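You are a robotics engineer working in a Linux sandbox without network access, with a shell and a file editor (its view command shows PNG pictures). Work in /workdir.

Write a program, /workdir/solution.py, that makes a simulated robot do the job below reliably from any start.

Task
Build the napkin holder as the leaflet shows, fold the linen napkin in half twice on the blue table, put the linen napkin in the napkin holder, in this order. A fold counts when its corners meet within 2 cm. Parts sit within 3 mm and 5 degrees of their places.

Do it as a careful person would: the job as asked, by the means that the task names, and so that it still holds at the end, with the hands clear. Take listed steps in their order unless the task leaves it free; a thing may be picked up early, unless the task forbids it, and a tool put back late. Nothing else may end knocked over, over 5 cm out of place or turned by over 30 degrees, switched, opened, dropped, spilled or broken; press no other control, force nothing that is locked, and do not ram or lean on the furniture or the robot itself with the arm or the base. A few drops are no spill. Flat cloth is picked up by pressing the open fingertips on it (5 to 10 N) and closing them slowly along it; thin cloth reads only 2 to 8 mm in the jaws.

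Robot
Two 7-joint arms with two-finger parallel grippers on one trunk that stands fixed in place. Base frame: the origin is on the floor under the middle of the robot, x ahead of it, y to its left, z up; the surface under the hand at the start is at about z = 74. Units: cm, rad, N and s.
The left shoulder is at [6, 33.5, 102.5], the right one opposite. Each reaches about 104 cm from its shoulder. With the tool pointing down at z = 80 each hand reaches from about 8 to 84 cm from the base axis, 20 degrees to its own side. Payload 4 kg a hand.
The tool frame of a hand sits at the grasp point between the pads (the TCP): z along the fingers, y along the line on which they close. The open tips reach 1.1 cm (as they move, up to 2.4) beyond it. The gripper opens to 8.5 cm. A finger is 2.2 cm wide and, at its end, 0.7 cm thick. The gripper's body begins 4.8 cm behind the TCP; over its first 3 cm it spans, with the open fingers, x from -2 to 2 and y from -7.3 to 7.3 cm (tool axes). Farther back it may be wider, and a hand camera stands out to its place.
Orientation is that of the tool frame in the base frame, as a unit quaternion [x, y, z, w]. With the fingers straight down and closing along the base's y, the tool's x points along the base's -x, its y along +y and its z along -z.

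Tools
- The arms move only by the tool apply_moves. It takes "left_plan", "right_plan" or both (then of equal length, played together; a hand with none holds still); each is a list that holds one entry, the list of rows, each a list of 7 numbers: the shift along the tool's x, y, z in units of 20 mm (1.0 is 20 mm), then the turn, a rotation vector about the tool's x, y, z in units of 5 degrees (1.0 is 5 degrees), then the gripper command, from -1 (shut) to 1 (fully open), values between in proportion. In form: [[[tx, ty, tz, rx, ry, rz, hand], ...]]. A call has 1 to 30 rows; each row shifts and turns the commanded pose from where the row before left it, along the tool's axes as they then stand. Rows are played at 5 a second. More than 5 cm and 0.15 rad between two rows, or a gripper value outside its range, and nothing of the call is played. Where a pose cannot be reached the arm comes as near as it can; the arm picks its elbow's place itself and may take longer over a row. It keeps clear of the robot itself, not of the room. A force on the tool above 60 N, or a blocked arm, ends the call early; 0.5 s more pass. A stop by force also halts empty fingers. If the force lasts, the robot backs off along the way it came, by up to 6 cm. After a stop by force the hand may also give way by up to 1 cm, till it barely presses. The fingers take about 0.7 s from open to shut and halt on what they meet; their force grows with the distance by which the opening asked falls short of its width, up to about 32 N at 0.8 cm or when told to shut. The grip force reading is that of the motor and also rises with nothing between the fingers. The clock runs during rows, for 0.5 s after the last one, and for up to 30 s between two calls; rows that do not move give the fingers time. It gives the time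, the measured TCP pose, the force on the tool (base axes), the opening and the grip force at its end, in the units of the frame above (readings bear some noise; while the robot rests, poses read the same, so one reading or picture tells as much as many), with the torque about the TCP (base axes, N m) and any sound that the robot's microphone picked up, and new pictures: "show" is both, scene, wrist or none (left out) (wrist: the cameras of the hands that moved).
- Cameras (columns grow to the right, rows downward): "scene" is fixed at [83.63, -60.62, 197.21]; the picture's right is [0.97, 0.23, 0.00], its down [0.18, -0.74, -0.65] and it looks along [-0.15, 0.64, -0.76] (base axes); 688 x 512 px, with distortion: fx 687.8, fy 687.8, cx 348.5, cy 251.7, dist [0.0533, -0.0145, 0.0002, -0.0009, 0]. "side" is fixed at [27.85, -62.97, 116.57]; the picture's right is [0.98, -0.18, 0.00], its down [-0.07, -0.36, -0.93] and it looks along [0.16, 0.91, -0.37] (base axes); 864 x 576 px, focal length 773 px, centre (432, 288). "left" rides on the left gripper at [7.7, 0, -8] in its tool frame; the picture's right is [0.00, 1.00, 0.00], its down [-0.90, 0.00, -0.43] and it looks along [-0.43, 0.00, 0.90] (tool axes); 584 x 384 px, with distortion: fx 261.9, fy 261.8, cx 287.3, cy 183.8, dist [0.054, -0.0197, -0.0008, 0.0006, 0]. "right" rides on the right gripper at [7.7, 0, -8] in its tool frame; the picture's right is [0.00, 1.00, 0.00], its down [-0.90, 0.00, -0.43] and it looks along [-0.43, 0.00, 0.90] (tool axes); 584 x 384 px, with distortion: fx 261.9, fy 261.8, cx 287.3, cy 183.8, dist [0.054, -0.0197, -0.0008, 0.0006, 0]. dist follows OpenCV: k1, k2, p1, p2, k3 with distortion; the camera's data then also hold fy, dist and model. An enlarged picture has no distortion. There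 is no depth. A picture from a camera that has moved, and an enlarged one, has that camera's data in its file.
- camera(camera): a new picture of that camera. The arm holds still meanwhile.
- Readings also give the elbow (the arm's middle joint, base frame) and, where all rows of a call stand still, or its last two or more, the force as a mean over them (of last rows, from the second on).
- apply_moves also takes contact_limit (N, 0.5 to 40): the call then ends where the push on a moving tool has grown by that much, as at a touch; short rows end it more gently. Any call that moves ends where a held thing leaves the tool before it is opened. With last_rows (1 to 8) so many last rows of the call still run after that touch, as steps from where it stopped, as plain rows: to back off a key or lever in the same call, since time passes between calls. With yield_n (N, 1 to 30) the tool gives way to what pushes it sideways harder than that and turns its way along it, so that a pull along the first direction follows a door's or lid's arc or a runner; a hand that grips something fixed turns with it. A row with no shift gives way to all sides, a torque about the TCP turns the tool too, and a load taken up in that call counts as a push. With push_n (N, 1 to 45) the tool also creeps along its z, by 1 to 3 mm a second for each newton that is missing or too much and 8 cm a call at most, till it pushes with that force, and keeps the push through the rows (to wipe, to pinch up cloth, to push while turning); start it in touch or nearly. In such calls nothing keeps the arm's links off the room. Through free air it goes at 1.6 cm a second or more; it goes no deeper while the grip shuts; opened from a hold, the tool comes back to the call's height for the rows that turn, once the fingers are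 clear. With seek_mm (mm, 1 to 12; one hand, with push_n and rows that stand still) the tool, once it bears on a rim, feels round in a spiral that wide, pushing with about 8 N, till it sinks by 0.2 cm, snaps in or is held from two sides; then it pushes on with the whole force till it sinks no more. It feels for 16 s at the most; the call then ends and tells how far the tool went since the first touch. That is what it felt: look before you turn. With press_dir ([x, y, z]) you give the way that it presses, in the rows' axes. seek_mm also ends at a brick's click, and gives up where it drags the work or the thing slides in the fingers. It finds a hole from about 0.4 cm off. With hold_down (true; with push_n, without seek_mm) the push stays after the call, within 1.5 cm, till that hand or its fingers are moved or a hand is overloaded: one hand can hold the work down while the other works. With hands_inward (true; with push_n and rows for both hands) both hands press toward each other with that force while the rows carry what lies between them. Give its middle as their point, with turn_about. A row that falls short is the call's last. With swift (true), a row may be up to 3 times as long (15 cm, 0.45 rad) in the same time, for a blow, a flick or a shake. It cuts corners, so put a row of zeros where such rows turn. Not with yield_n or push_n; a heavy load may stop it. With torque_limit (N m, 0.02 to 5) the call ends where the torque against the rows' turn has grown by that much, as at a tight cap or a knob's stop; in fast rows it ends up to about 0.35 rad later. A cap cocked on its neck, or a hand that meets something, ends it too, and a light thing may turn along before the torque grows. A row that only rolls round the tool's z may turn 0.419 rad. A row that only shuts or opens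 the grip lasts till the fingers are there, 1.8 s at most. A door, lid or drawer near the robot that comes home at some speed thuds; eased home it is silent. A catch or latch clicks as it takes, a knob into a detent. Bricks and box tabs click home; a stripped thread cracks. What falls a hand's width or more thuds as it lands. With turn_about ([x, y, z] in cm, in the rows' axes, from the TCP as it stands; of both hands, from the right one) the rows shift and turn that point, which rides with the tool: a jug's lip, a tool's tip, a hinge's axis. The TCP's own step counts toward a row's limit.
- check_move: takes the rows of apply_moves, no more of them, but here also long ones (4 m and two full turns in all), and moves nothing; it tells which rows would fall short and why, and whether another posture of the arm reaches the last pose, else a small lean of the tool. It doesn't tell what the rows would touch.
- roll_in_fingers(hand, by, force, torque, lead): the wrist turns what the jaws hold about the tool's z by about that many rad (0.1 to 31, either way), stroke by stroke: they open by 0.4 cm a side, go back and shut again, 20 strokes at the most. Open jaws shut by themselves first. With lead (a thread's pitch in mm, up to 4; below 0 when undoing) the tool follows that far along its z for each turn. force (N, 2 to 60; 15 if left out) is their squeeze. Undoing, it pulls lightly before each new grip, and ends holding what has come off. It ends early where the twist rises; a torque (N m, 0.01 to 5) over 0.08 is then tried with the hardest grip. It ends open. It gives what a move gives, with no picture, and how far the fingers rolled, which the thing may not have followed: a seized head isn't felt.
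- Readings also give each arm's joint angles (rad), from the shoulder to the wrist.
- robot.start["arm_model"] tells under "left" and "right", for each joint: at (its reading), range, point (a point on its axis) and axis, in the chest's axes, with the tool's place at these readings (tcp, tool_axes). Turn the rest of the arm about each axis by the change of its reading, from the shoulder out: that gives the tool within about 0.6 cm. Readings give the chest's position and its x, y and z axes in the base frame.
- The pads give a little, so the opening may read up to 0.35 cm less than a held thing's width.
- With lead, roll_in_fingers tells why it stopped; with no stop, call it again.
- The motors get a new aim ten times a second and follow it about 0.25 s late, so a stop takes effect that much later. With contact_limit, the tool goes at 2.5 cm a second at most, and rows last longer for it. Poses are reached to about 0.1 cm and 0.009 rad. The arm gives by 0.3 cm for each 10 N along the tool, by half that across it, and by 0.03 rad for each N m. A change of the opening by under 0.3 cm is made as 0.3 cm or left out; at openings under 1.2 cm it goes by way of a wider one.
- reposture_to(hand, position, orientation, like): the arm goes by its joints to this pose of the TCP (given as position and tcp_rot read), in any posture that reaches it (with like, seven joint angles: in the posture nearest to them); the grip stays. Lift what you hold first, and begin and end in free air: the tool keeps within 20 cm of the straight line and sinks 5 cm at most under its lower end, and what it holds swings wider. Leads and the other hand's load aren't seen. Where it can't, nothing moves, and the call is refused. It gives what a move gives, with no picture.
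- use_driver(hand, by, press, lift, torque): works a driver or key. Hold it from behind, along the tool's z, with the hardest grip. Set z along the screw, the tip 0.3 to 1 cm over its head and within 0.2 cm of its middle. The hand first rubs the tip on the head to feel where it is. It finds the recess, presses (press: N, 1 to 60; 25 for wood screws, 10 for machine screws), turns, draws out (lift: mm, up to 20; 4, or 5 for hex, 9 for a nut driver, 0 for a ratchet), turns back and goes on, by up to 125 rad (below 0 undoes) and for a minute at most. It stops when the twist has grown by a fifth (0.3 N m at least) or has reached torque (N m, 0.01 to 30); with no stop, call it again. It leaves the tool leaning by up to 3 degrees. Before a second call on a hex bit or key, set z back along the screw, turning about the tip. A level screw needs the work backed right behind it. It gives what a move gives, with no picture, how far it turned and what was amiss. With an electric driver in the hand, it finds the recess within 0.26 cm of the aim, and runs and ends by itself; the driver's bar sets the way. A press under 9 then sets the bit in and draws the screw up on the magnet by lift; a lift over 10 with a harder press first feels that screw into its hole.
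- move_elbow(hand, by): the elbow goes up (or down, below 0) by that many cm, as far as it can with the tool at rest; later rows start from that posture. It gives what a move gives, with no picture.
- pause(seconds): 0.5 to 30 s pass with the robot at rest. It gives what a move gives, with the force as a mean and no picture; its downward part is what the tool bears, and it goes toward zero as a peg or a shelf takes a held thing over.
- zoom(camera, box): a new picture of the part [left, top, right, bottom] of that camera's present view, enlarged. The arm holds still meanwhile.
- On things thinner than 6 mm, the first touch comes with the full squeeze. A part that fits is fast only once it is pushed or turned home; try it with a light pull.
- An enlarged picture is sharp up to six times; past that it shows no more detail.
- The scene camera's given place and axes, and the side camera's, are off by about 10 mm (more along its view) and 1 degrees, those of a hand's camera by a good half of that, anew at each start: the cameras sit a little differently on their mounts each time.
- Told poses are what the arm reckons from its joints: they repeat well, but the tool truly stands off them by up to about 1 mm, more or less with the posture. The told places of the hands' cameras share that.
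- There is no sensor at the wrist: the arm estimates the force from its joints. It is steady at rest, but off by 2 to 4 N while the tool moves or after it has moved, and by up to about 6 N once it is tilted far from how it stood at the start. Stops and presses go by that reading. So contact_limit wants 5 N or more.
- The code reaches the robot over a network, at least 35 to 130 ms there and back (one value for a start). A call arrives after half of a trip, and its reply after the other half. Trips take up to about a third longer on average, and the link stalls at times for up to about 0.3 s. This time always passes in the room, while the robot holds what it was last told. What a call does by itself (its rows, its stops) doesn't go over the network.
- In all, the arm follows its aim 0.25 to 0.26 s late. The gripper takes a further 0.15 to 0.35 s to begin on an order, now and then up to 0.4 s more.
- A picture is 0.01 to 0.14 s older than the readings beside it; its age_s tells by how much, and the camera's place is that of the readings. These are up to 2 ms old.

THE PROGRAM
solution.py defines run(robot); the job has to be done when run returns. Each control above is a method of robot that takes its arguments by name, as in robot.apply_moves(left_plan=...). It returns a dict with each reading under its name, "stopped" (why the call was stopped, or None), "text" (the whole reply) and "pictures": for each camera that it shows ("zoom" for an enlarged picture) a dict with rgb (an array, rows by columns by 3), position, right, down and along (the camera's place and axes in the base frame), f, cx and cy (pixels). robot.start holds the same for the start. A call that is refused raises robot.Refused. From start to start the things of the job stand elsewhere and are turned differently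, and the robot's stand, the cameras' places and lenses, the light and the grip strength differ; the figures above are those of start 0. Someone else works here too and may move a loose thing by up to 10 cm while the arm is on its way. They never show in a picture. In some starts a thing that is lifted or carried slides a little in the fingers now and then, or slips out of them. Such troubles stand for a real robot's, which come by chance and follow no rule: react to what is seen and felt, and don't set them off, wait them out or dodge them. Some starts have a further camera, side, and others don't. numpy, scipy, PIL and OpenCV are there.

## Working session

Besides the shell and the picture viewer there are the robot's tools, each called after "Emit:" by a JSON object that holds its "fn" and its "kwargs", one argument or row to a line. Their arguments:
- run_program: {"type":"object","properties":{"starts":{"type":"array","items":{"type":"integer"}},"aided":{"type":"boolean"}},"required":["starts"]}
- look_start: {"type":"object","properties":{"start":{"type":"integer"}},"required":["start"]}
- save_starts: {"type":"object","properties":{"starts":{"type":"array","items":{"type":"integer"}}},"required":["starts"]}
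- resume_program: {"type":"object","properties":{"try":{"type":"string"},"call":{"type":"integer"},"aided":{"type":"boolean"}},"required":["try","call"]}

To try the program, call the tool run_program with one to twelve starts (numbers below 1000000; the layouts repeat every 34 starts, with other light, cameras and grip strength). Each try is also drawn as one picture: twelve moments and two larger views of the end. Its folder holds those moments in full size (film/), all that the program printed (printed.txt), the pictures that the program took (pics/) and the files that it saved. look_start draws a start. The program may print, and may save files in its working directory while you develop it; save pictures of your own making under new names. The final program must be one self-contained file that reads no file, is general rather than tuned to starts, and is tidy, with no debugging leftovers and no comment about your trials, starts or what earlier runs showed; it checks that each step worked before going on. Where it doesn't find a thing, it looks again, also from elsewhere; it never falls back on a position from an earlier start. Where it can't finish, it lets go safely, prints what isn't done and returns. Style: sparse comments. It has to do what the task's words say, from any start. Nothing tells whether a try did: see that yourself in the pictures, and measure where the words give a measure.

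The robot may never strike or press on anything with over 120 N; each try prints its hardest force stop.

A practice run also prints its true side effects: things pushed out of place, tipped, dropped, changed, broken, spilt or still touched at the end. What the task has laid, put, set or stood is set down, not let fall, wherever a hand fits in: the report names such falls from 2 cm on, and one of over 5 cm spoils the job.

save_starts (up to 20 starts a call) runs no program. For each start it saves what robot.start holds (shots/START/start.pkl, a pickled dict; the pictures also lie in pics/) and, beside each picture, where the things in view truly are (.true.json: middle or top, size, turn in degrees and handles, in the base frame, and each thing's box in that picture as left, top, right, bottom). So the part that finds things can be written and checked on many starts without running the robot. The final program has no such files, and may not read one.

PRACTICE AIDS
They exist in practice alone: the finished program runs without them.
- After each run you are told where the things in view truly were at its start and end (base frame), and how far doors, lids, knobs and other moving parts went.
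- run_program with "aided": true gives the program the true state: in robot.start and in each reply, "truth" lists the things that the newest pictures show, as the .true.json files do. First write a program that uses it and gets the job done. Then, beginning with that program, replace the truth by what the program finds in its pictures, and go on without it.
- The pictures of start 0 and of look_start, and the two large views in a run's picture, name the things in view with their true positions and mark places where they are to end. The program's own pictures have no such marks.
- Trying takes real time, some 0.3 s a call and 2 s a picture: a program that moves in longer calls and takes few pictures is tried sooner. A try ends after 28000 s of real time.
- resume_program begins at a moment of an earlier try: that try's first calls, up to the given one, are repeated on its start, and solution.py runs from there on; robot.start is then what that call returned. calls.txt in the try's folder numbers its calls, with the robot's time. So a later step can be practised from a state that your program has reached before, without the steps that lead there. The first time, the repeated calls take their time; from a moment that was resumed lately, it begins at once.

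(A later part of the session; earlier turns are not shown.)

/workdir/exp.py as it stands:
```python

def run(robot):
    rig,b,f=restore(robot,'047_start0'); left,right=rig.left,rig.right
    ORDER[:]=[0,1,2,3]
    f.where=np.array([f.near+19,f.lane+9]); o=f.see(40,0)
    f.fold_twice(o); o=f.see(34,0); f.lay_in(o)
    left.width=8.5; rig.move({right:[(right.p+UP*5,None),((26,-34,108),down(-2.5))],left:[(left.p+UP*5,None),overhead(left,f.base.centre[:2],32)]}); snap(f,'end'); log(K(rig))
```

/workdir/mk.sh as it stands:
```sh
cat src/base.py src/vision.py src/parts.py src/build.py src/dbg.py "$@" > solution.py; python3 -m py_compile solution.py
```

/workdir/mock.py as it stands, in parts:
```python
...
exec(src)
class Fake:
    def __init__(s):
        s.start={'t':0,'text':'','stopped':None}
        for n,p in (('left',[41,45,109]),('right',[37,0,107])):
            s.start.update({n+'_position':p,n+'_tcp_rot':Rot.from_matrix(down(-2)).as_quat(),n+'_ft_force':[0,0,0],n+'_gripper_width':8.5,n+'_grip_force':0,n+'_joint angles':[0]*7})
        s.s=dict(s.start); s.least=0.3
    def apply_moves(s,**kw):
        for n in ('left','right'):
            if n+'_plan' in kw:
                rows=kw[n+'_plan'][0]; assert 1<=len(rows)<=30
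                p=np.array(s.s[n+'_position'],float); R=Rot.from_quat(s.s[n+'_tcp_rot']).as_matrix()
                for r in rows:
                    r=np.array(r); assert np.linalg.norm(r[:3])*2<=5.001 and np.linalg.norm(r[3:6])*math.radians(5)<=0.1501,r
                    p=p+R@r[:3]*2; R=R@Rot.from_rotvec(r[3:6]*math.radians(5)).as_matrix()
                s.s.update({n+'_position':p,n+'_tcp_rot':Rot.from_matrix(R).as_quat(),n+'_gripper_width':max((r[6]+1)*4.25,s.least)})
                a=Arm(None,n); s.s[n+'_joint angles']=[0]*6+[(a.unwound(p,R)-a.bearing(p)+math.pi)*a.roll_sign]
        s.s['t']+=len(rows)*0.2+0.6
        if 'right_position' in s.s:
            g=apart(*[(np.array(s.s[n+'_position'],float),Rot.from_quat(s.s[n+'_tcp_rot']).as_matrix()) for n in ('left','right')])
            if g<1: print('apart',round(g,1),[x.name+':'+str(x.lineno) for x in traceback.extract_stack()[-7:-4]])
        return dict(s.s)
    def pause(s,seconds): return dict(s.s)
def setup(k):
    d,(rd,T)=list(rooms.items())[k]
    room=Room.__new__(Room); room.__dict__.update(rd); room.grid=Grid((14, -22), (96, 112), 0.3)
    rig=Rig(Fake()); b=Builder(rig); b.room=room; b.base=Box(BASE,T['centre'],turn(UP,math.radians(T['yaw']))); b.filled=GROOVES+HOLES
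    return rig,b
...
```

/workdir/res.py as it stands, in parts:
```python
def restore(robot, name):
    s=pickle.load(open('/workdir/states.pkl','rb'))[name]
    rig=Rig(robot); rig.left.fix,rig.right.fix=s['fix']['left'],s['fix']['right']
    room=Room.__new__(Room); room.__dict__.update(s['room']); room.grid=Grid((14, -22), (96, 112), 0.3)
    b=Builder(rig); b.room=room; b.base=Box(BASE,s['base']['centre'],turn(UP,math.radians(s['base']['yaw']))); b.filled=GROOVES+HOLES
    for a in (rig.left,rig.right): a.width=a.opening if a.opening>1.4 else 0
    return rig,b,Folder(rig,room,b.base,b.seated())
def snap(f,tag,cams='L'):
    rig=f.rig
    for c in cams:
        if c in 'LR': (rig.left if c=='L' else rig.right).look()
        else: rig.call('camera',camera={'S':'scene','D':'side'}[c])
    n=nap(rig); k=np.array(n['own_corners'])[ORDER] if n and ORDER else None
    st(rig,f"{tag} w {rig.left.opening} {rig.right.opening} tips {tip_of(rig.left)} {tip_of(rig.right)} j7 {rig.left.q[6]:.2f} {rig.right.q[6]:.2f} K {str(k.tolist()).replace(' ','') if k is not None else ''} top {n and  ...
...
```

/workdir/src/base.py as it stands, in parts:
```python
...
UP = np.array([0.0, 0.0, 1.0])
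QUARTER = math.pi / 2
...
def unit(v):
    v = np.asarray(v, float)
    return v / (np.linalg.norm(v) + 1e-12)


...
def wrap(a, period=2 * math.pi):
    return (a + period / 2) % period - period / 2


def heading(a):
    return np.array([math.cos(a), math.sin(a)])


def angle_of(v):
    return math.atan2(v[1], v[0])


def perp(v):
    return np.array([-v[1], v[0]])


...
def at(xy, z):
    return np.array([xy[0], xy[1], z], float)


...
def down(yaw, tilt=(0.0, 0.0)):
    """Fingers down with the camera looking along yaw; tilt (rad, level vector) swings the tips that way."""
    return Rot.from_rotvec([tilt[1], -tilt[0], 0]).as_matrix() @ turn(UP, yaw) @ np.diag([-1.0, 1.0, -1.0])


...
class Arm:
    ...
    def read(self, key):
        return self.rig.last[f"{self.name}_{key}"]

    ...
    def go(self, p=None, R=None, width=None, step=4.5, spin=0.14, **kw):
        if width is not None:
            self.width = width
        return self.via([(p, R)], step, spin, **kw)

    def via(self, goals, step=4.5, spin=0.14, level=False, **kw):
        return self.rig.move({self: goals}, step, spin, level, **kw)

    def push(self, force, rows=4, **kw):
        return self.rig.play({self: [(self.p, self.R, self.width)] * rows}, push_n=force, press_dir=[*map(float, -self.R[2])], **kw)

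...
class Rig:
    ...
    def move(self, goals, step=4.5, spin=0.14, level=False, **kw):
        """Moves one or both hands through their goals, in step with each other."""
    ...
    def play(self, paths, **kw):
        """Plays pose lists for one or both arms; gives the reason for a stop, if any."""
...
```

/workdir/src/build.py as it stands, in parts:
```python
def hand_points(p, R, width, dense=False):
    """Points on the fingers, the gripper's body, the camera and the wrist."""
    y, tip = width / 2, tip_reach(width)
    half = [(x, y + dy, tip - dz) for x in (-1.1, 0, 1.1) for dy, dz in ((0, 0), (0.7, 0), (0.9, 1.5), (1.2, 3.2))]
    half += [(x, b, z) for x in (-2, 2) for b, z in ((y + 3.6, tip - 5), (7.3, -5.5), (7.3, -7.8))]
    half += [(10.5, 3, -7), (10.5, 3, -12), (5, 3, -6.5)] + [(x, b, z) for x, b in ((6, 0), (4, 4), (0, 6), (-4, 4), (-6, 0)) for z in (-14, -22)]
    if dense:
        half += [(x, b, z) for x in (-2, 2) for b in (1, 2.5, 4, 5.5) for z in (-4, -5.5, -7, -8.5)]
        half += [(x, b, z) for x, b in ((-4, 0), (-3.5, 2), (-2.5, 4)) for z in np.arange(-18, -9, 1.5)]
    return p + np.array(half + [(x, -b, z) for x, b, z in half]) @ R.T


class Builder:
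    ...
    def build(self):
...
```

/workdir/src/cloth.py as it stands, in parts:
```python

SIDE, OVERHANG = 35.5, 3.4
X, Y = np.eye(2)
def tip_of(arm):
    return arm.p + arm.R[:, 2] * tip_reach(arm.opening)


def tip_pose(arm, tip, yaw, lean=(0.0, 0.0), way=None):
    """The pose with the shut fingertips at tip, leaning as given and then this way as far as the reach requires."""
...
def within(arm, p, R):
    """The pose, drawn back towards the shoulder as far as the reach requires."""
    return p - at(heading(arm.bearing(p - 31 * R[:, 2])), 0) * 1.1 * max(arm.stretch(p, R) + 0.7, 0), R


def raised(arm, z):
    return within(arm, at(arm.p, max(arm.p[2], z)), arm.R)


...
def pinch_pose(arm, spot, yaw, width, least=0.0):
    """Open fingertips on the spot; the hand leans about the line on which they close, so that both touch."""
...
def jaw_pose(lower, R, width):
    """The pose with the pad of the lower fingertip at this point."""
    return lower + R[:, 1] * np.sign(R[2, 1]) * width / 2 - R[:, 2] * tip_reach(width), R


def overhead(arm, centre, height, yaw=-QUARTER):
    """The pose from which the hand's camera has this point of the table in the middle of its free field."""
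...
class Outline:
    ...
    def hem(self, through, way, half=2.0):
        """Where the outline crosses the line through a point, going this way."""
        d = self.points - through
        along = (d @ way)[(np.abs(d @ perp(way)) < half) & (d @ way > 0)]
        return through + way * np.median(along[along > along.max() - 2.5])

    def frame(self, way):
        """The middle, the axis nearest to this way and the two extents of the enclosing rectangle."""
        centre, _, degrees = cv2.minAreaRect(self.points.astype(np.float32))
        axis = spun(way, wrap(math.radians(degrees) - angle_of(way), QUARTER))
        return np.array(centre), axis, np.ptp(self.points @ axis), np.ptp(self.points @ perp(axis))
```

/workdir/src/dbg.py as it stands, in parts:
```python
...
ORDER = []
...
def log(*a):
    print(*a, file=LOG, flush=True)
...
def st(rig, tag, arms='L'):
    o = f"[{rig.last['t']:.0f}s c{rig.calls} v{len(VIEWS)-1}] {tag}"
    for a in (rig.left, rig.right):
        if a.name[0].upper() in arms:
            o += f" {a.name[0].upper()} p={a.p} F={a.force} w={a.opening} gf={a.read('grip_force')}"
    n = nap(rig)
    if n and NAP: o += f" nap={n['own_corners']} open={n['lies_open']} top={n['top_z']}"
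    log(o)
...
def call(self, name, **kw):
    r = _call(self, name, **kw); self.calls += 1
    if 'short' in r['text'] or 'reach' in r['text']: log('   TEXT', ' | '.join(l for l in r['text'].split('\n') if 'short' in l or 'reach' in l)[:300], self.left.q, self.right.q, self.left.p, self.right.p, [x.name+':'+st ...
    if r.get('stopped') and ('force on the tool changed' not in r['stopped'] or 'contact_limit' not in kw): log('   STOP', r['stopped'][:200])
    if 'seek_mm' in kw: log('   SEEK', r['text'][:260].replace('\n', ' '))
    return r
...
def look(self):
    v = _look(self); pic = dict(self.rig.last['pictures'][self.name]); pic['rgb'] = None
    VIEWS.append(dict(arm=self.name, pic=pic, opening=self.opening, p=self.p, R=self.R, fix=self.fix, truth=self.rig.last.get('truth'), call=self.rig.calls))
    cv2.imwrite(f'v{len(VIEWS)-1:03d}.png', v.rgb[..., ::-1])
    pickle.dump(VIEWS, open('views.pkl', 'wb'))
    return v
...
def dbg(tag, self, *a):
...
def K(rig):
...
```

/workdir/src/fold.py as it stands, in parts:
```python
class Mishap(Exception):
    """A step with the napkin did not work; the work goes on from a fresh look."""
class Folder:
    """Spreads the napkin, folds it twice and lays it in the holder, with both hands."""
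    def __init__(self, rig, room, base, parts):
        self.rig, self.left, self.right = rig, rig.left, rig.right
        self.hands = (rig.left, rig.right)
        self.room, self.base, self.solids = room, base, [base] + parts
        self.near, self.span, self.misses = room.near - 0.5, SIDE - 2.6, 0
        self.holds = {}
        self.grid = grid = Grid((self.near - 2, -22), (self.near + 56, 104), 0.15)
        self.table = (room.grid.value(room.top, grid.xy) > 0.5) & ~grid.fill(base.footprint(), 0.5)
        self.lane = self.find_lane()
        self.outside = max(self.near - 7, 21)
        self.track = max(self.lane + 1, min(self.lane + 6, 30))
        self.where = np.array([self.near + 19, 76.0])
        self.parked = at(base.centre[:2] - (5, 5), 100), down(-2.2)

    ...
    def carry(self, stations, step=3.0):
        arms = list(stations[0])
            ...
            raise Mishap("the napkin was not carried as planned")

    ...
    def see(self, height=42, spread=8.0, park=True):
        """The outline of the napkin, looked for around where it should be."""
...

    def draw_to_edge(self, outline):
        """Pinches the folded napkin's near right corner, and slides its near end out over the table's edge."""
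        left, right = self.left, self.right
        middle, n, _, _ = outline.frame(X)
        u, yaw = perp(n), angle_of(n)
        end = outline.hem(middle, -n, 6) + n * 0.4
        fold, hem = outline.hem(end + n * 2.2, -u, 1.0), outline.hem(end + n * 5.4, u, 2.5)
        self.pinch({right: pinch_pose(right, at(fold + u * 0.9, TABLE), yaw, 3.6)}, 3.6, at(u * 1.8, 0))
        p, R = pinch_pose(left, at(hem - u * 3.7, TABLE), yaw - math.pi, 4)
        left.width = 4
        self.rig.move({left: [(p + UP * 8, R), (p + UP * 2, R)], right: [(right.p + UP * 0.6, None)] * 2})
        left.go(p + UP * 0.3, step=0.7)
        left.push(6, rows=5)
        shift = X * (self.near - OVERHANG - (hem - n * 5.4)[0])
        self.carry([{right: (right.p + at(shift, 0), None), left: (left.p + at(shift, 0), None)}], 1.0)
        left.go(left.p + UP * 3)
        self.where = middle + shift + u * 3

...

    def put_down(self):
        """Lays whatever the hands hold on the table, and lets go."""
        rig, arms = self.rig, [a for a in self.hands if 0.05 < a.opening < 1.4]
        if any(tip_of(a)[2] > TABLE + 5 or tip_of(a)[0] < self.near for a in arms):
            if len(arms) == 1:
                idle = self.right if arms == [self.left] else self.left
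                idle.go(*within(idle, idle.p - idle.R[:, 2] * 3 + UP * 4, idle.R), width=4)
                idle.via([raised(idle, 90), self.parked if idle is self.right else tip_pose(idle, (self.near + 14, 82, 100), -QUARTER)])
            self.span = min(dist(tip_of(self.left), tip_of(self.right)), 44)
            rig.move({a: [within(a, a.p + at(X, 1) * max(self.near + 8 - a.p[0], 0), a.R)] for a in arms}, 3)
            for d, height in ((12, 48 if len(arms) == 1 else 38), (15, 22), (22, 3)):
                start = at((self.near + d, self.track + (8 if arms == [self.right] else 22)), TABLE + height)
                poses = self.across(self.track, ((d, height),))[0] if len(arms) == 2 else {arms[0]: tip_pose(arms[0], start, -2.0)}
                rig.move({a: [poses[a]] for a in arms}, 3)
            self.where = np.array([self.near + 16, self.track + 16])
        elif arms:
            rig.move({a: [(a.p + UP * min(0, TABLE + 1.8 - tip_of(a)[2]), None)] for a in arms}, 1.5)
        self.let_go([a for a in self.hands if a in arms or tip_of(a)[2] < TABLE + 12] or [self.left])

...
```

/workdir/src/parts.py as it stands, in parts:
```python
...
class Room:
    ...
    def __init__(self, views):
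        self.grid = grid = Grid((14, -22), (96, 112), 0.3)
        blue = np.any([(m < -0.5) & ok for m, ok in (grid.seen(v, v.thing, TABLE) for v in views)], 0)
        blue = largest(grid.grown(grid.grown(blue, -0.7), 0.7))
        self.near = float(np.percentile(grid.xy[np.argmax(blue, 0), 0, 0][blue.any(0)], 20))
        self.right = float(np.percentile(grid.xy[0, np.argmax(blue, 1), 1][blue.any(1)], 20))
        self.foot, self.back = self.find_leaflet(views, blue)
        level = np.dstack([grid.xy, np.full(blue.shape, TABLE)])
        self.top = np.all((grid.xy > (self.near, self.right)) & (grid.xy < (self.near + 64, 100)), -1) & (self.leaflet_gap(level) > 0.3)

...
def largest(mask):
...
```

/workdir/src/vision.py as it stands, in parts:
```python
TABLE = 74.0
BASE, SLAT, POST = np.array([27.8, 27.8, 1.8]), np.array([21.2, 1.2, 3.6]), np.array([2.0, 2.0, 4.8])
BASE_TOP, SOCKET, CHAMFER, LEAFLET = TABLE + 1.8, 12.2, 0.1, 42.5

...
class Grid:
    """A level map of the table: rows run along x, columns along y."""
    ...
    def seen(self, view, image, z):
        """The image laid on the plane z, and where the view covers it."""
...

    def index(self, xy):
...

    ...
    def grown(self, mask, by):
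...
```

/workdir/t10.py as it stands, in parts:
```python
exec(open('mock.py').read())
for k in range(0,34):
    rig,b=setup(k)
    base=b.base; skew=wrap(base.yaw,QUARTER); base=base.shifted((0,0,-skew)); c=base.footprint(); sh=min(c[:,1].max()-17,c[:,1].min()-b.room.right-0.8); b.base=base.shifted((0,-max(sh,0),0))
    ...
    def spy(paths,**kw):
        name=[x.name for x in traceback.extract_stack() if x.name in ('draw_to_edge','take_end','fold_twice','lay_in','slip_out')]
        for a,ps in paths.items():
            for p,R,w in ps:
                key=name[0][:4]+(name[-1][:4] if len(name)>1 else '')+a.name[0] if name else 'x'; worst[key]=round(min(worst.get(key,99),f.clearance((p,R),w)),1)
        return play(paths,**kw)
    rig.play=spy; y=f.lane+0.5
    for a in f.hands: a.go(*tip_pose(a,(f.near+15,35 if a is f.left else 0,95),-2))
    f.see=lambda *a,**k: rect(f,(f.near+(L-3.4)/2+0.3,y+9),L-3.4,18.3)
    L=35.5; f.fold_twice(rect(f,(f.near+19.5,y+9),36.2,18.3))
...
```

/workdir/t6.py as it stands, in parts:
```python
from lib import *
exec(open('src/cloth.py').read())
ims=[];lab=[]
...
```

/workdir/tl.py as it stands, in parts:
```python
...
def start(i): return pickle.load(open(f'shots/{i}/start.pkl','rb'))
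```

```bash
cd /workdir && python3 - <<'E'
import re
s=open('src/parts.py').read()
old=s[s.index("        blue = np.any([(m < -0.5)"):s.index("        self.right = float(np.percentile")]
new='''        votes = sum(np.where(m < -0.5, 1.01, -1) * ok for m, ok in (grid.seen(v, v.thing, TABLE) for v in views))
        blue = largest(grid.grown(grid.grown(votes > 0, -0.7), 0.7))
        front = grid.xy[np.argmax(blue, 0), 0, 0][blue.any(0)]
        self.near = float(front[np.abs(front - np.percentile(front, 30)) < 0.5].mean()) - RIM
'''
s=s.replace(old,new).replace("grid.xy > (self.near, self.right)","grid.xy > (self.near + 0.5, self.right)")
open('src/parts.py','w').write(s)
s=open('src/vision.py').read()
s=s.replace("BASE_TOP, SOCKET, CHAMFER, LEAFLET = TABLE + 1.8, 12.2, 0.1, 42.5","BASE_TOP, SOCKET, CHAMFER, LEAFLET, RIM = TABLE + 1.8, 12.2, 0.1, 42.5, 0.65")
open('src/vision.py','w').write(s)
s=open('src/build.py').read()
s=s.replace("(y + 3.6, tip - 5), (7.3, -5.5), (7.3, -7.8))","(y + 3.6, tip - 5), (6.3 + width / 8.5, -5.5), (6.3 + width / 8.5, -7.8))")
open('src/build.py','w').write(s)
s=open('src/cloth.py').read()
s=s.replace("SIDE, OVERHANG = 35.5, 3.4","SIDE, OVERHANG = 35.5, 3.3")
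open('src/cloth.py','w').write(s)
s=open('res.py').read()
s=s.replace("room.grid=Grid((14, -22), (96, 112), 0.3)","room.grid=Grid((14, -22), (96, 112), 0.3); room.near=round((room.near-4.5)/5)*5+4.5")
open('res.py','w').write(s)
s=open('mock.py').read()
s=s.replace("room.grid=Grid((14, -22), (96, 112), 0.3)","room.grid=Grid((14, -22), (96, 112), 0.3); room.near=round((room.near-4.5)/5)*5+4.5")
s=s.replace("if g<1: print(","if g<1 and VERBOSE: print(").replace("class Fake:","VERBOSE=False\nclass Fake:")
open('mock.py','w').write(s)

s=open('src/fold.py').read()
s=s.replace("room.near - 0.5, SIDE - 2.6, 0","room.near, SIDE - 2.6, 0")
a,b=s.index("    def draw_to_edge"),s.index("    def put_down")
new='''    def slide(self, end, n):
        """Slides the folded napkin under the left fingertips until this end hangs over the table's edge."""
        left, shift = self.left, X * (self.near - OVERHANG - end[0])
        p, R = pinch_pose(left, at(end + n * (OVERHANG + 2.2), TABLE), angle_of(n) - math.pi, 8.5)
        left.width = 8.5
        left.via([raised(left, 86), (at(p, 86), R), (p + UP * 3.5, R)])
        left.go(p + UP * 0.8, step=0.9)
        left.push(6, rows=5)
        left.go(left.p + at(shift, 0), step=0.9, push_n=6)
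        left.go(left.p + UP * 4)
        self.where = self.where + shift

    def take_end(self, outline, length):
        """Takes the folded napkin's near end by its faces, in both hands; gives its near and its far left corner."""
        middle, n, extent, _ = outline.frame(X)
        end = middle - n * length / 2
        for _ in range(3):
            self.slide(end, n)
            outline = self.see(36, 0)
            stations = [np.array([self.near + d, outline.centre[1]]) for d in (2.5, length - OVERHANG - 3.5)]
            a, b = (outline.hem(station, Y, 1.5) - Y * 0.25 for station in stations)
            n = unit(b - a) if length > 30 else outline.frame(X)[1]
            far = outline.hem(b - perp(n) * 3.5, n, 2.5) + perp(n) * 3.5 - n * (extent - length) / 2
            corner = np.array([far[0] - n[0] * length, a[1] - n[1] * (2.5 + OVERHANG)])
            width = a[1] - outline.hem(stations[0], -Y, 1.5)[1] - 0.2
            end, overhang = corner - perp(n) * width / 2, self.near - corner[0]
            dbg('corner', self, corner, far, round(width, 2), round(overhang, 2))
            if overhang > OVERHANG - 0.7:
                break
        if abs(overhang - OVERHANG) > 1.5:
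            raise Mishap("the napkin does not hang over the edge as planned")
        deep = max(overhang - 2.4, 0.6) if overhang < 3.6 else 1.2
        self.holds = {self.left: (deep, 2.1), self.right: (deep + n[1] * width, width - 2.1)}
        self.scoop({arm: np.array([corner[0] + deep, corner[1] - side]) for arm, (_, side) in self.holds.items()})
        dbg('took', self)
        if min(arm.opening for arm in self.hands) < 0.1:
            raise Mishap("a hand missed the napkin's end")
        return corner, far

    def scoop(self, grips):
        """Brings a finger of each hand up under the overhang, and shuts the hands with all layers flat between the pads."""
        hands = {self.left: (Y, -math.pi, 1.2, 7.5), self.right: (-Y, 0, 0.95, 6.0)}

        def poses(stations):
            return {a: [jaw_pose(at(np.array([self.near - 2.4, grips[a][1]]) + out * d, TABLE + z), down(yaw, -out * 0.9), width) for d, z in stations]
                    for a, (out, yaw, _, width) in hands.items()}
        for arm, (_, _, _, width) in hands.items():
            arm.width = width
        self.rig.move(poses(((5, 14), (5, 2))))
        if self.rig.move(poses(((5, -4.6), (0, -4.6), (0, -2.5))), 1.0, contact_limit=12):
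            raise Mishap("the hands did not get under the napkin's end")
        jaws = {a: (at(grips[a], TABLE + 1.2), down(yaw, -out * lean)) for a, (out, yaw, lean, _) in hands.items()}
        self.rig.move({a: [jaw_pose(*jaw, a.width)] for a, jaw in jaws.items()}, 0.8, 0.06)
        shares = np.clip(1 - np.arange(13) / 9, 0, 1)
        self.rig.play({a: [(*jaw_pose(*jaw, a.width * now), a.width * then) for now, then in zip(shares, shares[1:])] for a, jaw in jaws.items()})

    def turned(self, corner, yaw, share, leans):
        """Both hands with the held end's left corner at this point, that share of the way through turning it over."""
        n, roll = heading(yaw), math.pi * share
        tips = {a: corner + at(n * math.cos(roll), -math.sin(roll)) * deep - at(perp(n) * side, 0) for a, (deep, side) in self.holds.items()}
        return {self.left: tip_pose(self.left, tips[self.left], yaw - math.pi + 0.98 * roll, -perp(n) * leans[0]),
                self.right: tip_pose(self.right, tips[self.right], yaw - roll, perp(n) * leans[1])}

    def slip_out(self, u, ways):
        """Lifts the upper fingers, then draws the lower ones out sideways and up."""
        steps = ((0.7, 0), (1.4, 0.7), (2, 1.4), (2, 2), (2, 2))
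        self.rig.play({a: [(*jaw_pose(tip_of(a), a.R, w), behind) for w, behind in steps] for a in self.hands})
        self.rig.move({a: [within(a, a.p + at(u * d + perp(u) * back, z), a.R) for d, z, back in (way, (way[0] * 1.4, 9, 3))]
                       for a, way in zip(self.hands, ways)}, step=1.2)

    def fold_twice(self, outline):
        corner, far = self.take_end(outline, SIDE)
        n = unit(far - corner)
        # The low end of the path draws the upper half taut.
        path = ((0.14, 6, 0.25), (0.4, 11, 0.55), (0.6, 9, 0.8), (0.8, 4.5, 0.93), (1, 1.1, 1))
        self.carry([self.turned(at(corner + (far - n * 0.4 - corner) * t, TABLE + h), angle_of(n), share, (1.2 - 0.25 * t, 0.95 - 0.6 * t))
                    for t, h, share in path], 2.0)
        dbg('took', self)
        self.slip_out(perp(n), ((3.5, 0.1, 0), (-2.5, 1.5, 0)))
        self.where = far - (n + perp(n)) * SIDE / 4

    def lay_in(self, outline):
        """Takes the folded napkin by its last fold and trails it over the holder's side onto the base."""
        corner, _ = self.take_end(outline, outline.frame(X)[2] - 0.6)
        yaw = wrap(self.base.yaw, QUARTER)
        n = heading(yaw)
        side = self.base.centre[:2] + perp(n) * SIDE / 4
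        out = max(-21, self.outside - side[0])
        self.carry([self.turned(at(corner + X * d, TABLE + h), 0, share, (1.1, 0.9)) for d, h, share in ((3, 8, 0.25), (8, 25, 0.5))], 2.5)
        dbg('took', self)
        path = ((out, 25, 0.5, 0.9), (out, 13, 0.55, 0.9), (-10, 10, 0.75, 0.8), (0, 7.5, 0.9, 0.6), (9.2, 3.1, 1, 0.45))
        self.carry([self.turned(at(side + n * d, TABLE + h), yaw, share, (lean, lean - 0.1)) for d, h, share, lean in path], 2.5)
        dbg('took', self)
        self.slip_out(perp(n), ((1.8, 2, 0), (-1.8, 2, 0)))

'''
s=s[:a]+new+s[b:]
open('src/fold.py','w').write(s)
s=open('t10.py').read()
s=s.replace("range(0,34)","range(24)").replace("('draw_to_edge','take_end','fold_twice','lay_in','slip_out')","('slide','scoop','fold_twice','lay_in','slip_out')")
s=s.replace("f.near+(L-3.4)/2+0.3,y+9),L-3.4,18.3","f.near+(L-3.3)/2+0.4,y+9),L-3.3,18.3").replace("rig,b=setup(k)","rig,b=setup(k); VERBOSE=k==0")
open('t10.py','w').write(s)
E
sh mk.sh src/cloth.py src/fold.py res.py exp.py && python3 t10.py 2>&1 | cut -c1-200
```

```text
0 34.5 21.9 [56.6  5. ] {'foldr': -0.1, 'foldslipr': -0.4, 'lay_l': 1.0, 'lay_r': 1.1, 'lay_slipl': 1.0, 'lay_slipr': 1.0}
1 34.5 22.2 [53.2  5.3] {'foldr': -0.1, 'foldslipr': -0.4, 'lay_l': 1.0, 'lay_r': 1.1, 'lay_slipl': 1.0, 'lay_slipr': 1.0}
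2 34.5 22.2 [53.   5.3] {'foldr': -0.1, 'foldslipr': -0.4, 'lay_l': 1.0, 'lay_r': 1.1, 'lay_slipl': 1.0, 'lay_slipr': 1.0}
3 29.5 22.2 [49.5  5.3] {'foldr': -0.3, 'foldslipr': -0.3, 'lay_l': 1.0, 'lay_r': 1.1, 'lay_slipl': 1.0, 'lay_slipr': 1.0}
4 29.5 22.2 [47.9  5.3] {'foldr': 0.3, 'foldslipr': 0.7, 'lay_l': 1.0, 'lay_r': 1.1, 'lay_slipl': 1.0, 'lay_slipr': 1.0}
5 34.5 20.0 [55.2  3.1] {'foldr': -0.5, 'foldslipr': -0.6, 'lay_l': 1.0, 'lay_r': 1.1, 'lay_slipl': 1.0, 'lay_slipr': 1.0}
6 34.5 22.2 [52.5  5.3] {'foldr': -0.0, 'foldslipr': 0.6, 'lay_l': 1.0, 'lay_r': 1.1, 'lay_slipl': 1.0, 'lay_slipr': 1.0}
7 24.5 27.0 [43.5 10.1] {'foldr': 0.3, 'foldslipr': 0.5, 'lay_l': 1.0, 'lay_r': 1.1, 'lay_slipl': 1.0, 'lay_slipr': 1.0}
8 34.5 22.2 [55.9  5.3] {'foldr': -0.1, 'foldslipr': -0.4, 'lay_l': 1.0, 'lay_r': 1.1, 'lay_slipl': 1.0, 'lay_slipr': 1.0}
9 34.5 20.0 [53.6  3.1] {'foldr': -0.2, 'foldslipr': -0.2, 'lay_l': 1.0, 'lay_r': 1.1, 'lay_slipl': 1.0, 'lay_slipr': 1.0}
10 29.5 24.7 [45.4  5.3] {'foldscoor': 1.1, 'foldr': 0.0, 'foldslipr': 0.3, 'lay_scoor': 1.1, 'lay_l': 1.0, 'lay_r': 1.1, 'lay_slipl': 1.0, 'lay_slipr': 1.0}
11 34.5 29.8 [51.3 10.4] {'foldr': -0.3, 'foldslipr': -0.0, 'lay_l': 1.0, 'lay_r': 1.1, 'lay_slipl': 1.0, 'lay_slipr': 1.0}
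12 34.5 21.9 [56.6  5. ] {'foldr': -0.1, 'foldslipr': -0.4, 'lay_l': 1.0, 'lay_r': 1.1, 'lay_slipl': 1.0, 'lay_slipr': 1.0}
13 34.5 22.2 [53.1  5.3] {'foldr': -0.1, 'foldslipr': -0.4, 'lay_l': 1.0, 'lay_r': 1.1, 'lay_slipl': 1.0, 'lay_slipr': 1.0}
14 34.5 22.2 [53.7  5.3] {'foldr': -0.1, 'foldslipr': -0.4, 'lay_l': 1.0, 'lay_r': 1.1, 'lay_slipl': 1.0, 'lay_slipr': 1.0}
15 29.5 22.2 [49.5  5.3] {'foldr': -0.3, 'foldslipr': -0.3, 'lay_l': 1.0, 'lay_r': 1.1, 'lay_slipl': 1.0, 'lay_slipr': 1.0}
16 29.5 22.2 [48.   5.3] {'foldr': 0.3, 'foldslipr': 0.8, 'lay_l': 1.0, 'lay_r': 1.1, 'lay_slipl': 1.0, 'lay_slipr': 1.0}
17 34.5 20.0 [54.4  3.1] {'foldr': -0.5, 'foldslipr': -0.6, 'lay_l': 1.0, 'lay_r': 1.1, 'lay_slipl': 1.0, 'lay_slipr': 1.0}
18 34.5 22.2 [53.8  5.3] {'foldr': -0.1, 'foldslipr': -0.4, 'lay_l': 1.0, 'lay_r': 1.1, 'lay_slipl': 1.0, 'lay_slipr': 1.0}
19 34.5 22.2 [52.5  5.3] {'foldr': -0.0, 'foldslipr': 0.6, 'lay_l': 1.0, 'lay_r': 1.1, 'lay_slipl': 1.0, 'lay_slipr': 1.0}
20 34.5 22.2 [55.6  5.3] {'foldr': -0.1, 'foldslipr': -0.4, 'lay_l': 1.0, 'lay_r': 1.1, 'lay_slipl': 1.0, 'lay_slipr': 1.0}
21 34.5 20.0 [53.6  3.1] {'foldr': -0.2, 'foldslipr': -0.2, 'lay_l': 1.0, 'lay_r': 1.1, 'lay_slipl': 1.0, 'lay_slipr': 1.0}
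22 24.5 27.0 [43.7 10.1] {'foldr': 0.3, 'foldslipr': 0.5, 'lay_l': 1.0, 'lay_r': 1.1, 'lay_slipl': 1.0, 'lay_slipr': 1.0}
23 34.5 26.4 [54.8  9.5] {'foldr': -0.6, 'foldslipr': -0.7, 'lay_l': 1.0, 'lay_r': 1.1, 'lay_slipl': 1.0, 'lay_slipr': 1.0}
```

```bash
cd /workdir && sed -i 's/y=f.lane+0.5/y=f.lane+2.5/' t10.py && python3 t10.py 2>&1 | cut -c1-100 | head -12;  python3 t10.py 2>&1 | cut -c1-100 | tail -2; cat > exp.py <<'E'

def run(robot):
    rig,b,f=restore(robot,'047_start0'); left,right=rig.left,rig.right
    ORDER[:]=[0,1,2,3]
    try:
        f.where=np.array([f.near+19,f.lane+9]); o=f.see(40,0)
        f.fold_twice(o); o=f.see(34,0); f.lay_in(o)
    except Exception: log(traceback.format_exc()); return
    left.width=8.5; rig.move({right:[(right.p+UP*5,None),((26,-34,108),down(-2.5))],left:[(left.p+UP*5,None),overhead(left,f.base.centre[:2],32)]}); snap(f,'end'); log(K(rig))
E
cat > exp_reach.py <<'E'

def run(robot):
    rig=Rig(robot); left,right=rig.left,rig.right
    T=[t for t in robot.start['truth'] if t['name']=='blue table'][0]; near=T['top'][0]-34
    f=Folder.__new__(Folder); f.rig,f.left,f.right,f.hands,f.near,f.outside=rig,left,right,(left,right),near,max(near-7,21)
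    y=29.5 if near<26 else 25
    rig.move({left:[(at((near+10,y+18),100),down(-QUARTER))],right:[(at((near+10,5),100),down(-2.2))]})
    f.holds={left:(0.9,2.1),right:(0.9,15.9)}; corner=np.array([near-3.3,y+18])
    try:
        f.scoop({a:np.array([corner[0]+d,corner[1]-s]) for a,(d,s) in f.holds.items()})
    except Exception: log(traceback.format_exc())
    st(rig,f'scooped {tip_of(left)} {tip_of(right)} {left.q} {right.q}','LR'); rig.call('camera',camera='scene')
    for d,h,share in ((3,8,0.25),(8,25,0.5)):
        s=f.turned(at(corner+X*d,TABLE+h),0,share,(1.1,0.9)); rig.move({a:[s[a]] for a in s},2.5); st(rig,f'err {left.p-s[left][0]} {right.p-s[right][0]}','')
    side=np.array([near+19,10+SIDE/4]); out=max(-21,f.outside-side[0])
    for d,h,share,lean in ((out, 25, 0.5, 0.9), (out, 13, 0.55, 0.9), (-10, 14, 0.75, 0.8)):
        s=f.turned(at(side+X*d,TABLE+h),0,share,(lean,lean-0.1)); rig.move({a:[s[a]] for a in s},2.5); st(rig,f'err {left.p-s[left][0]} {right.p-s[right][0]}','')
    rig.call('camera',camera='scene')
E
sh mk.sh src/cloth.py src/fold.py exp_reach.py
```

```text
0 34.5 21.9 [56.6  5. ] {'foldr': -0.1, 'foldslipr': 0.1, 'lay_l': 1.0, 'lay_r': 1.1, 'lay_slipl': 1
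1 34.5 22.2 [53.2  5.3] {'foldr': -0.1, 'foldslipr': 0.1, 'lay_l': 1.0, 'lay_r': 1.1, 'lay_slipl': 1
2 34.5 22.2 [53.   5.3] {'foldr': -0.1, 'foldslipr': 0.1, 'lay_l': 1.0, 'lay_r': 1.1, 'lay_slipl': 1
3 29.5 22.2 [49.5  5.3] {'foldr': 0.3, 'foldslipr': 0.5, 'lay_l': 1.0, 'lay_r': 1.1, 'lay_slipl': 1.
4 29.5 22.2 [47.9  5.3] {'foldr': 0.6, 'foldslipr': 0.9, 'lay_l': 1.0, 'lay_r': 1.1, 'lay_slipl': 1.
5 34.5 20.0 [55.2  3.1] {'foldr': -0.0, 'foldslipr': 0.1, 'lay_l': 1.0, 'lay_r': 1.1, 'lay_slipl': 1
6 34.5 22.2 [52.5  5.3] {'foldr': 0.4, 'foldslipr': 0.7, 'lay_l': 1.0, 'lay_r': 1.1, 'lay_slipl': 1.
7 24.5 27.0 [43.5 10.1] {'foldr': 0.6, 'foldslipr': 0.6, 'lay_l': 1.0, 'lay_r': 1.1, 'lay_slipl': 1.
8 34.5 22.2 [55.9  5.3] {'foldr': -0.1, 'foldslipr': 0.1, 'lay_l': 1.0, 'lay_r': 1.1, 'lay_slipl': 1
9 34.5 20.0 [53.6  3.1] {'foldr': -0.0, 'foldslipr': 0.1, 'lay_l': 1.0, 'lay_r': 1.1, 'lay_slipl': 1
10 29.5 24.7 [45.4  5.3] {'foldscoor': 1.1, 'foldslipr': 1.1, 'lay_scoor': 1.1, 'lay_l': 1.0, 'lay_r
11 34.5 29.8 [51.3 10.4] {'foldr': 0.2, 'foldslipr': 0.3, 'lay_l': 1.0, 'lay_r': 1.1, 'lay_slipl': 1
22 24.5 27.0 [43.7 10.1] {'foldr': 0.4, 'foldslipr': 0.5, 'lay_l': 1.0, 'lay_r': 1.1, 'lay_slipl': 1
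23 34.5 26.4 [54.8  9.5] {'foldr': -0.3, 'foldslipr': -0.3, 'lay_l': 1.0, 'lay_r': 1.1, 'lay_slipl':
```

Emit:
{"fn": "run_program", "kwargs": {
  "starts": [27,8,0],
  "aided": true
}}

```text
start 27: the program ran to its end; ended at 23 s after 10 calls; force stops 0; side effects: none; picture: runs/053_start27/film.png
truly, at the start (base frame, cm): napkin holder middle [43.9, 13.1, 74.9], turned -117.0 degrees; corner post middle [30.8, 56.5, 76.4], turned -78.0 degrees; corner post middle [30.5, 36.5, 76.4], turned -36.0 degrees; corner post middle [33.4, 64.1, 76.4], turned 119.0 degrees; corner post middle [39.1, 60.0, 76.4], turned -12.0 degrees; side slat middle [43.2, 53.6, 75.8], turned -86.0 degrees; side slat middle [48.9, 56.4, 75.8], turned -100.0 degrees; side slat middle [57.5, 60.2, 75.8], turned -79.0 degrees; linen napkin middle [40.6, 84.2, 75.8], its own corners [[42.9, 82.4, 74.0], [49.6, 78.5, 74.6], [47.5, 84.5, 77.3], [26.1, 91.2, 74.4]], 25% lying open; blue table top [58.5, 54.0, 74.0], turned -180.0 degrees; napkin holder top [43.9, 13.1, 75.8], turned -117.0 degrees; leaflet middle [77.4, 44.6, 87.3], turned -87.0 degrees
truly, at the end (base frame, cm): napkin holder middle [43.9, 13.1, 74.9], turned -117.0 degrees; corner post middle [30.8, 56.5, 76.4], turned -76.0 degrees; corner post middle [30.5, 36.5, 76.4], turned -36.0 degrees; corner post middle [33.4, 64.1, 76.4], turned 119.0 degrees; corner post middle [39.1, 60.0, 76.4], turned -12.0 degrees; side slat middle [43.2, 53.6, 75.8], turned -86.0 degrees; side slat middle [48.9, 56.4, 75.8], turned -100.0 degrees; side slat middle [57.5, 60.2, 75.8], turned -79.0 degrees; linen napkin middle [40.6, 84.2, 75.8], its own corners [[42.9, 82.4, 74.0], [49.6, 78.5, 74.6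], [47.5, 84.5, 77.3], [26.1, 91.2, 74.4]], 25% lying open; blue table top [58.5, 54.0, 74.0], turned -180.0 degrees; napkin holder top [43.9, 13.1, 75.8], turned -117.0 degrees

start 8: the program ran to its end; ended at 24 s after 10 calls; force stops 0; side effects: none; picture: runs/053_start8/film.png
truly, at the start (base frame, cm): napkin holder middle [45.4, 16.2, 74.9], turned -85.0 degrees; corner post middle [46.0, 58.2, 76.4], turned -2.0 degrees; corner post middle [39.3, 68.2, 76.4], turned -81.0 degrees; corner post middle [66.4, 44.1, 76.4], turned 26.0 degrees; corner post middle [50.2, 41.3, 76.4], turned 151.0 degrees; side slat middle [38.1, 52.2, 75.8], turned -81.0 degrees; side slat middle [56.2, 46.8, 75.8], turned -81.0 degrees; side slat middle [61.6, 48.2, 75.8], turned -94.0 degrees; linen napkin middle [46.9, 74.8, 76.0], its own corners [[49.3, 72.6, 74.3], [56.0, 71.7, 74.9], [52.5, 61.8, 74.1], [31.3, 79.6, 74.2]], 31% lying open; blue table top [63.5, 49.0, 74.0], turned 180.0 degrees; napkin holder top [45.4, 16.2, 75.8], turned -85.0 degrees
truly, at the end (base frame, cm): napkin holder middle [45.4, 16.2, 74.9], turned -85.0 degrees; corner post middle [46.0, 58.2, 76.4], turned -2.0 degrees; corner post middle [39.3, 68.2, 76.4], turned -81.0 degrees; corner post middle [66.4, 44.1, 76.4], turned 26.0 degrees; corner post middle [50.2, 41.3, 76.4], turned 151.0 degrees; side slat middle [38.1, 52.2, 75.8], turned -81.0 degrees; side slat middle [56.2, 46.8, 75.8], turned -81.0 degrees; side slat middle [61.6, 48.2, 75.8], turned -94.0 degrees; linen napkin middle [46.9, 74.8, 76.0], its own corners [[49.3, 72.6, 74.3], [56.0, 71.7, 74.9], [52.5, 61.8, 74.1], [31.3, 79.6, 74.2]], 31% lying open; blue table top [63.5, 49.0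, 74.0], turned 180.0 degrees; napkin holder top [45.4, 16.2, 75.8], turned -85.0 degrees

start 0: the program ran to its end; ended at 24 s after 10 calls; force stops 0; side effects: none; picture: runs/053_start0/film.png
truly, at the start (base frame, cm): napkin holder middle [56.6, 6.3, 74.9], turned -6.0 degrees; corner post middle [38.2, 51.1, 76.4], turned 84.0 degrees; corner post middle [47.1, 35.6, 76.4], turned -125.0 degrees; corner post middle [53.5, 60.1, 76.4], turned 125.0 degrees; corner post middle [42.2, 47.5, 76.4], turned -111.0 degrees; side slat middle [56.8, 28.4, 75.8], turned -163.0 degrees; side slat middle [47.7, 41.4, 75.8], turned 179.0 degrees; side slat middle [65.4, 47.4, 75.8], turned -89.0 degrees; linen napkin middle [57.0, 71.2, 76.2], its own corners [[57.9, 68.5, 74.6], [64.5, 63.5, 74.9], [65.4, 71.6, 77.6], [42.3, 77.5, 74.2]], 24% lying open; blue table top [68.5, 49.0, 74.0], turned 180.0 degrees; napkin holder top [56.6, 6.3, 75.8], turned -6.0 degrees
truly, at the end (base frame, cm): napkin holder middle [56.6, 6.3, 74.9], turned -6.0 degrees; corner post middle [38.2, 51.1, 76.4], turned 84.0 degrees; corner post middle [47.1, 35.6, 76.4], turned -125.0 degrees; corner post middle [53.5, 60.1, 76.4], turned 125.0 degrees; corner post middle [42.2, 47.5, 76.4], turned -111.0 degrees; side slat middle [56.8, 28.4, 75.8], turned -163.0 degrees; side slat middle [47.7, 41.4, 75.8], turned 179.0 degrees; side slat middle [65.4, 47.4, 75.8], turned -89.0 degrees; linen napkin middle [57.0, 71.2, 76.2], its own corners [[57.9, 68.5, 74.6], [64.5, 63.5, 74.9], [65.4, 71.6, 77.6], [42.3, 77.5, 74.2]], 24% lying open; blue table top [68.5, 49.0, 74.0], turned 180.0 degrees; napkin holder top [56.6, 6.3, 75.8], turned -6.0 degrees
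```

```bash
cd /workdir; for s in 27 8 0; do echo == $s; cut -c1-420 runs/053_start$s/log.txt; done; sh mk.sh src/cloth.py src/fold.py res.py exp.py
```

```text
== 27
Traceback (most recent call last):
  File "solution.py", line 1533, in run
    f.scoop({a:np.array([corner[0]+d,corner[1]-s]) for a,(d,s) in f.holds.items()})
    ~~~~~~~^^^^^^^^^^^^^^^^^^^^^^^^^^^^^^^^^^^^^^^^^^^^^^^^^^^^^^^^^^^^^^^^^^^^^^^^
  File "solution.py", line 1420, in scoop
    raise Mishap("the hands did not get under the napkin's end")
<run_path>.Mishap: the hands did not get under the napkin's end

[13s c3 v-1] scooped [22.13 48.19 73.49] [21.88 28.39 72.51] [-0.92  1.06  0.41  1.89 -0.6   1.27  1.8 ] [ 0.69  1.2  -0.67  2.    0.01 -0.67  2.4 ] L p=[22.12 49.31 74.39] F=[-2.9  2.2  2.6] w=7.51 gf=0.2 R p=[21.88 26.92 73.68] F=[-3.3 -0.7 -2.2] w=6.04 gf=0.0
[15s c5 v-1] err [ 0.06  0.   -0.03] [0.27 0.01 0.11]
[17s c6 v-1] err [-0.11  0.03  0.02] [-0.05 -0.03  0.01]
[20s c7 v-1] err [-0.08 -0.04  0.1 ] [-0.03 -0.09 -0.13]
   TEXT left hand out of reach, approached as far as the arm can: row 1 (row 1: joint 4 at its end (1 is at the shoulder); short by 0.9 cm and 0.017 rad) [-0.55  0.08  0.    2.53 -0.79  1.24 -0.46] [-0.48  0.2  -1.23  2.45 -1.4   0.41  2.12] [22.44 18.67 98.16] [22.51  1.16 97.41] ['_run_code:88', '<module>:74', 'run:1540', 'move:185']
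[21s c8 v-1] err [ 0.08 -0.02 10.53] [ 0.15 -0.06  9.6 ]
[22s c9 v-1] err [ 0.03 -0.04 -0.02] [-0.05  0.03 -0.08]
== 8
Traceback (most recent call last):
  File "solution.py", line 1533, in run
    f.scoop({a:np.array([corner[0]+d,corner[1]-s]) for a,(d,s) in f.holds.items()})
    ~~~~~~~^^^^^^^^^^^^^^^^^^^^^^^^^^^^^^^^^^^^^^^^^^^^^^^^^^^^^^^^^^^^^^^^^^^^^^^^
  File "solution.py", line 1420, in scoop
    raise Mishap("the hands did not get under the napkin's end")
<run_path>.Mishap: the hands did not get under the napkin's end

[12s c3 v-1] scooped [27.12 43.56 73.9 ] [26.98 24.   73.51] [-0.89  1.02  0.21  1.95 -0.61  1.16  1.63] [ 0.43  1.24 -0.81  2.05 -0.03 -0.58  2.64] L p=[27.11 44.68 74.8 ] F=[0.1 1.2 0.2] w=7.52 gf=0.0 R p=[26.98 22.54 74.68] F=[-2.2 -1.   1.5] w=6.05 gf=0.2
[14s c5 v-1] err [ 0.04 -0.02 -0.01] [ 0.22 -0.03  0.03]
[16s c6 v-1] err [-0.01  0.    0.03] [-0.01  0.    0.03]
[19s c7 v-1] err [-0.01 -0.08  0.06] [-0.05 -0.04 -0.1 ]
[21s c8 v-1] err [0.13 0.07 0.02] [-0.02 -0.08  0.03]
[24s c9 v-1] err [-0.05  0.07  0.02] [ 0.04 -0.02  0.06]
== 0
Traceback (most recent call last):
  File "solution.py", line 1533, in run
    f.scoop({a:np.array([corner[0]+d,corner[1]-s]) for a,(d,s) in f.holds.items()})
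    ~~~~~~~^^^^^^^^^^^^^^^^^^^^^^^^^^^^^^^^^^^^^^^^^^^^^^^^^^^^^^^^^^^^^^^^^^^^^^^^
  File "solution.py", line 1420, in scoop
    raise Mishap("the hands did not get under the napkin's end")
<run_path>.Mishap: the hands did not get under the napkin's end

[13s c3 v-1] scooped [32.13 43.61 73.18] [31.94 23.93 72.31] [-1.04  1.05 -0.13  1.84 -0.44  1.06  1.31] [ 0.35  1.27 -0.79  1.95  0.04 -0.46  2.64] L p=[32.12 44.73 74.08] F=[-0.3 -0.4  4.2] w=7.52 gf=0.1 R p=[31.92 22.48 73.49] F=[-2.   2.2 -1.2] w=6.05 gf=0.2
[15s c5 v-1] err [ 0.04  0.04 -0.02] [ 0.02 -0.04  0.09]
[17s c6 v-1] err [-0.06 -0.02  0.06] [0.02 0.08 0.  ]
[20s c7 v-1] err [ 0.   -0.07  0.07] [-0.05 -0.06 -0.07]
[22s c8 v-1] err [ 0.02  0.04 -0.01] [ 0.04 -0.01 -0.07]
[24s c9 v-1] err [ 0.09 -0.02  0.1 ] [-0.02 -0.02  0.06]
```

```bash
cd /workdir && cat > exp_reach.py <<'E'

def run(robot):
    rig=Rig(robot); left,right=rig.left,rig.right
    T=[t for t in robot.start['truth'] if t['name']=='blue table'][0]; near=T['top'][0]-34
    y=29.5 if near<26 else 25
    rig.move({left:[(at((near+10,y+18),100),down(-QUARTER))],right:[(at((near+10,5),100),down(-2.2))]})
    for a,out,yaw,w,yy in ((left,Y,-math.pi,7.5,y+21),(right,-Y,0,6.0,y-3)):
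        a.width=w; P=lambda z,dy=0: jaw_pose(at(np.array([near-2.4,yy])-out*dy,TABLE+z),down(yaw,-out*0.9),w)
        a.via([P(14),P(2)]); st(rig,'top',a.name[0].upper())
        for z in (0,-1.5,-2.5,-3.2,-3.9,-4.6,-5.3):
            r=a.go(*P(z),step=1.0,contact_limit=12); st(rig,f'{z} {r} err {a.p-P(z)[0]}',a.name[0].upper())
            if r: break
        rig.call('camera',camera='scene'); a.look()
        a.via([P(14)])
E
sh mk.sh src/cloth.py src/fold.py exp_reach.py
```

```text
(no output)
```

Emit:
{"fn": "run_program", "kwargs": {
  "starts": [27,0],
  "aided": true
}}

```text
start 27: the program ran to its end; ended at 29 s after 20 calls; force stops 0; side effects: none; picture: runs/054_start27/film.png
truly, at the start (base frame, cm): napkin holder middle [43.9, 13.1, 74.9], turned -117.0 degrees; corner post middle [30.8, 56.5, 76.4], turned -78.0 degrees; corner post middle [30.5, 36.5, 76.4], turned -36.0 degrees; corner post middle [33.4, 64.1, 76.4], turned 119.0 degrees; corner post middle [39.1, 60.0, 76.4], turned -12.0 degrees; side slat middle [43.2, 53.6, 75.8], turned -86.0 degrees; side slat middle [48.9, 56.4, 75.8], turned -100.0 degrees; side slat middle [57.5, 60.2, 75.8], turned -79.0 degrees; linen napkin middle [40.6, 84.2, 75.8], its own corners [[42.9, 82.4, 74.0], [49.6, 78.5, 74.6], [47.5, 84.5, 77.3], [26.1, 91.2, 74.4]], 25% lying open; blue table top [58.5, 54.0, 74.0], turned -180.0 degrees; napkin holder top [43.9, 13.1, 75.8], turned -117.0 degrees; leaflet middle [77.4, 44.6, 87.3], turned -87.0 degrees
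truly, at the end (base frame, cm): napkin holder middle [43.9, 13.1, 74.9], turned -117.0 degrees; corner post middle [30.8, 56.5, 76.4], turned -78.0 degrees; corner post middle [30.5, 36.5, 76.4], turned -36.0 degrees; corner post middle [33.4, 64.1, 76.4], turned 119.0 degrees; corner post middle [39.1, 60.0, 76.4], turned -12.0 degrees; side slat middle [43.2, 53.6, 75.8], turned -86.0 degrees; side slat middle [48.9, 56.4, 75.8], turned -100.0 degrees; side slat middle [57.5, 60.2, 75.8], turned -79.0 degrees; linen napkin middle [40.6, 84.2, 75.8], its own corners [[42.9, 82.4, 74.0], [49.6, 78.5, 74.6], [47.5, 84.5, 77.3], [26.1, 91.2, 74.4]], 25% lying open; blue table top [58.5, 54.0, 74.0], turned -180.0 degrees; napkin holder top [43.9, 13.1, 75.8], turned -117.0 degrees

start 0: the program ran to its end; ended at 31 s after 20 calls; force stops 0; side effects: none; picture: runs/054_start0/film.png
truly, at the start (base frame, cm): napkin holder middle [56.6, 6.3, 74.9], turned -6.0 degrees; corner post middle [38.2, 51.1, 76.4], turned 84.0 degrees; corner post middle [47.1, 35.6, 76.4], turned -125.0 degrees; corner post middle [53.5, 60.1, 76.4], turned 125.0 degrees; corner post middle [42.2, 47.5, 76.4], turned -111.0 degrees; side slat middle [56.8, 28.4, 75.8], turned -163.0 degrees; side slat middle [47.7, 41.4, 75.8], turned 179.0 degrees; side slat middle [65.4, 47.4, 75.8], turned -89.0 degrees; linen napkin middle [57.0, 71.2, 76.2], its own corners [[57.9, 68.5, 74.6], [64.5, 63.5, 74.9], [65.4, 71.6, 77.6], [42.3, 77.5, 74.2]], 24% lying open; blue table top [68.5, 49.0, 74.0], turned 180.0 degrees; napkin holder top [56.6, 6.3, 75.8], turned -6.0 degrees
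truly, at the end (base frame, cm): napkin holder middle [56.6, 6.3, 74.9], turned -6.0 degrees; corner post middle [38.2, 51.1, 76.4], turned 84.0 degrees; corner post middle [47.1, 35.6, 76.4], turned -125.0 degrees; corner post middle [53.5, 60.1, 76.4], turned 125.0 degrees; corner post middle [42.2, 47.5, 76.4], turned -111.0 degrees; side slat middle [56.8, 28.4, 75.8], turned -163.0 degrees; side slat middle [47.7, 41.4, 75.8], turned 179.0 degrees; side slat middle [65.4, 47.4, 75.8], turned -89.0 degrees; linen napkin middle [57.0, 71.2, 76.2], its own corners [[57.9, 68.5, 74.6], [64.5, 63.5, 74.9], [65.4, 71.6, 77.6], [42.3, 77.5, 74.2]], 24% lying open; blue table top [68.5, 49.0, 74.0], turned 180.0 degrees; napkin holder top [56.6, 6.3, 75.8], turned -6.0 degrees
```

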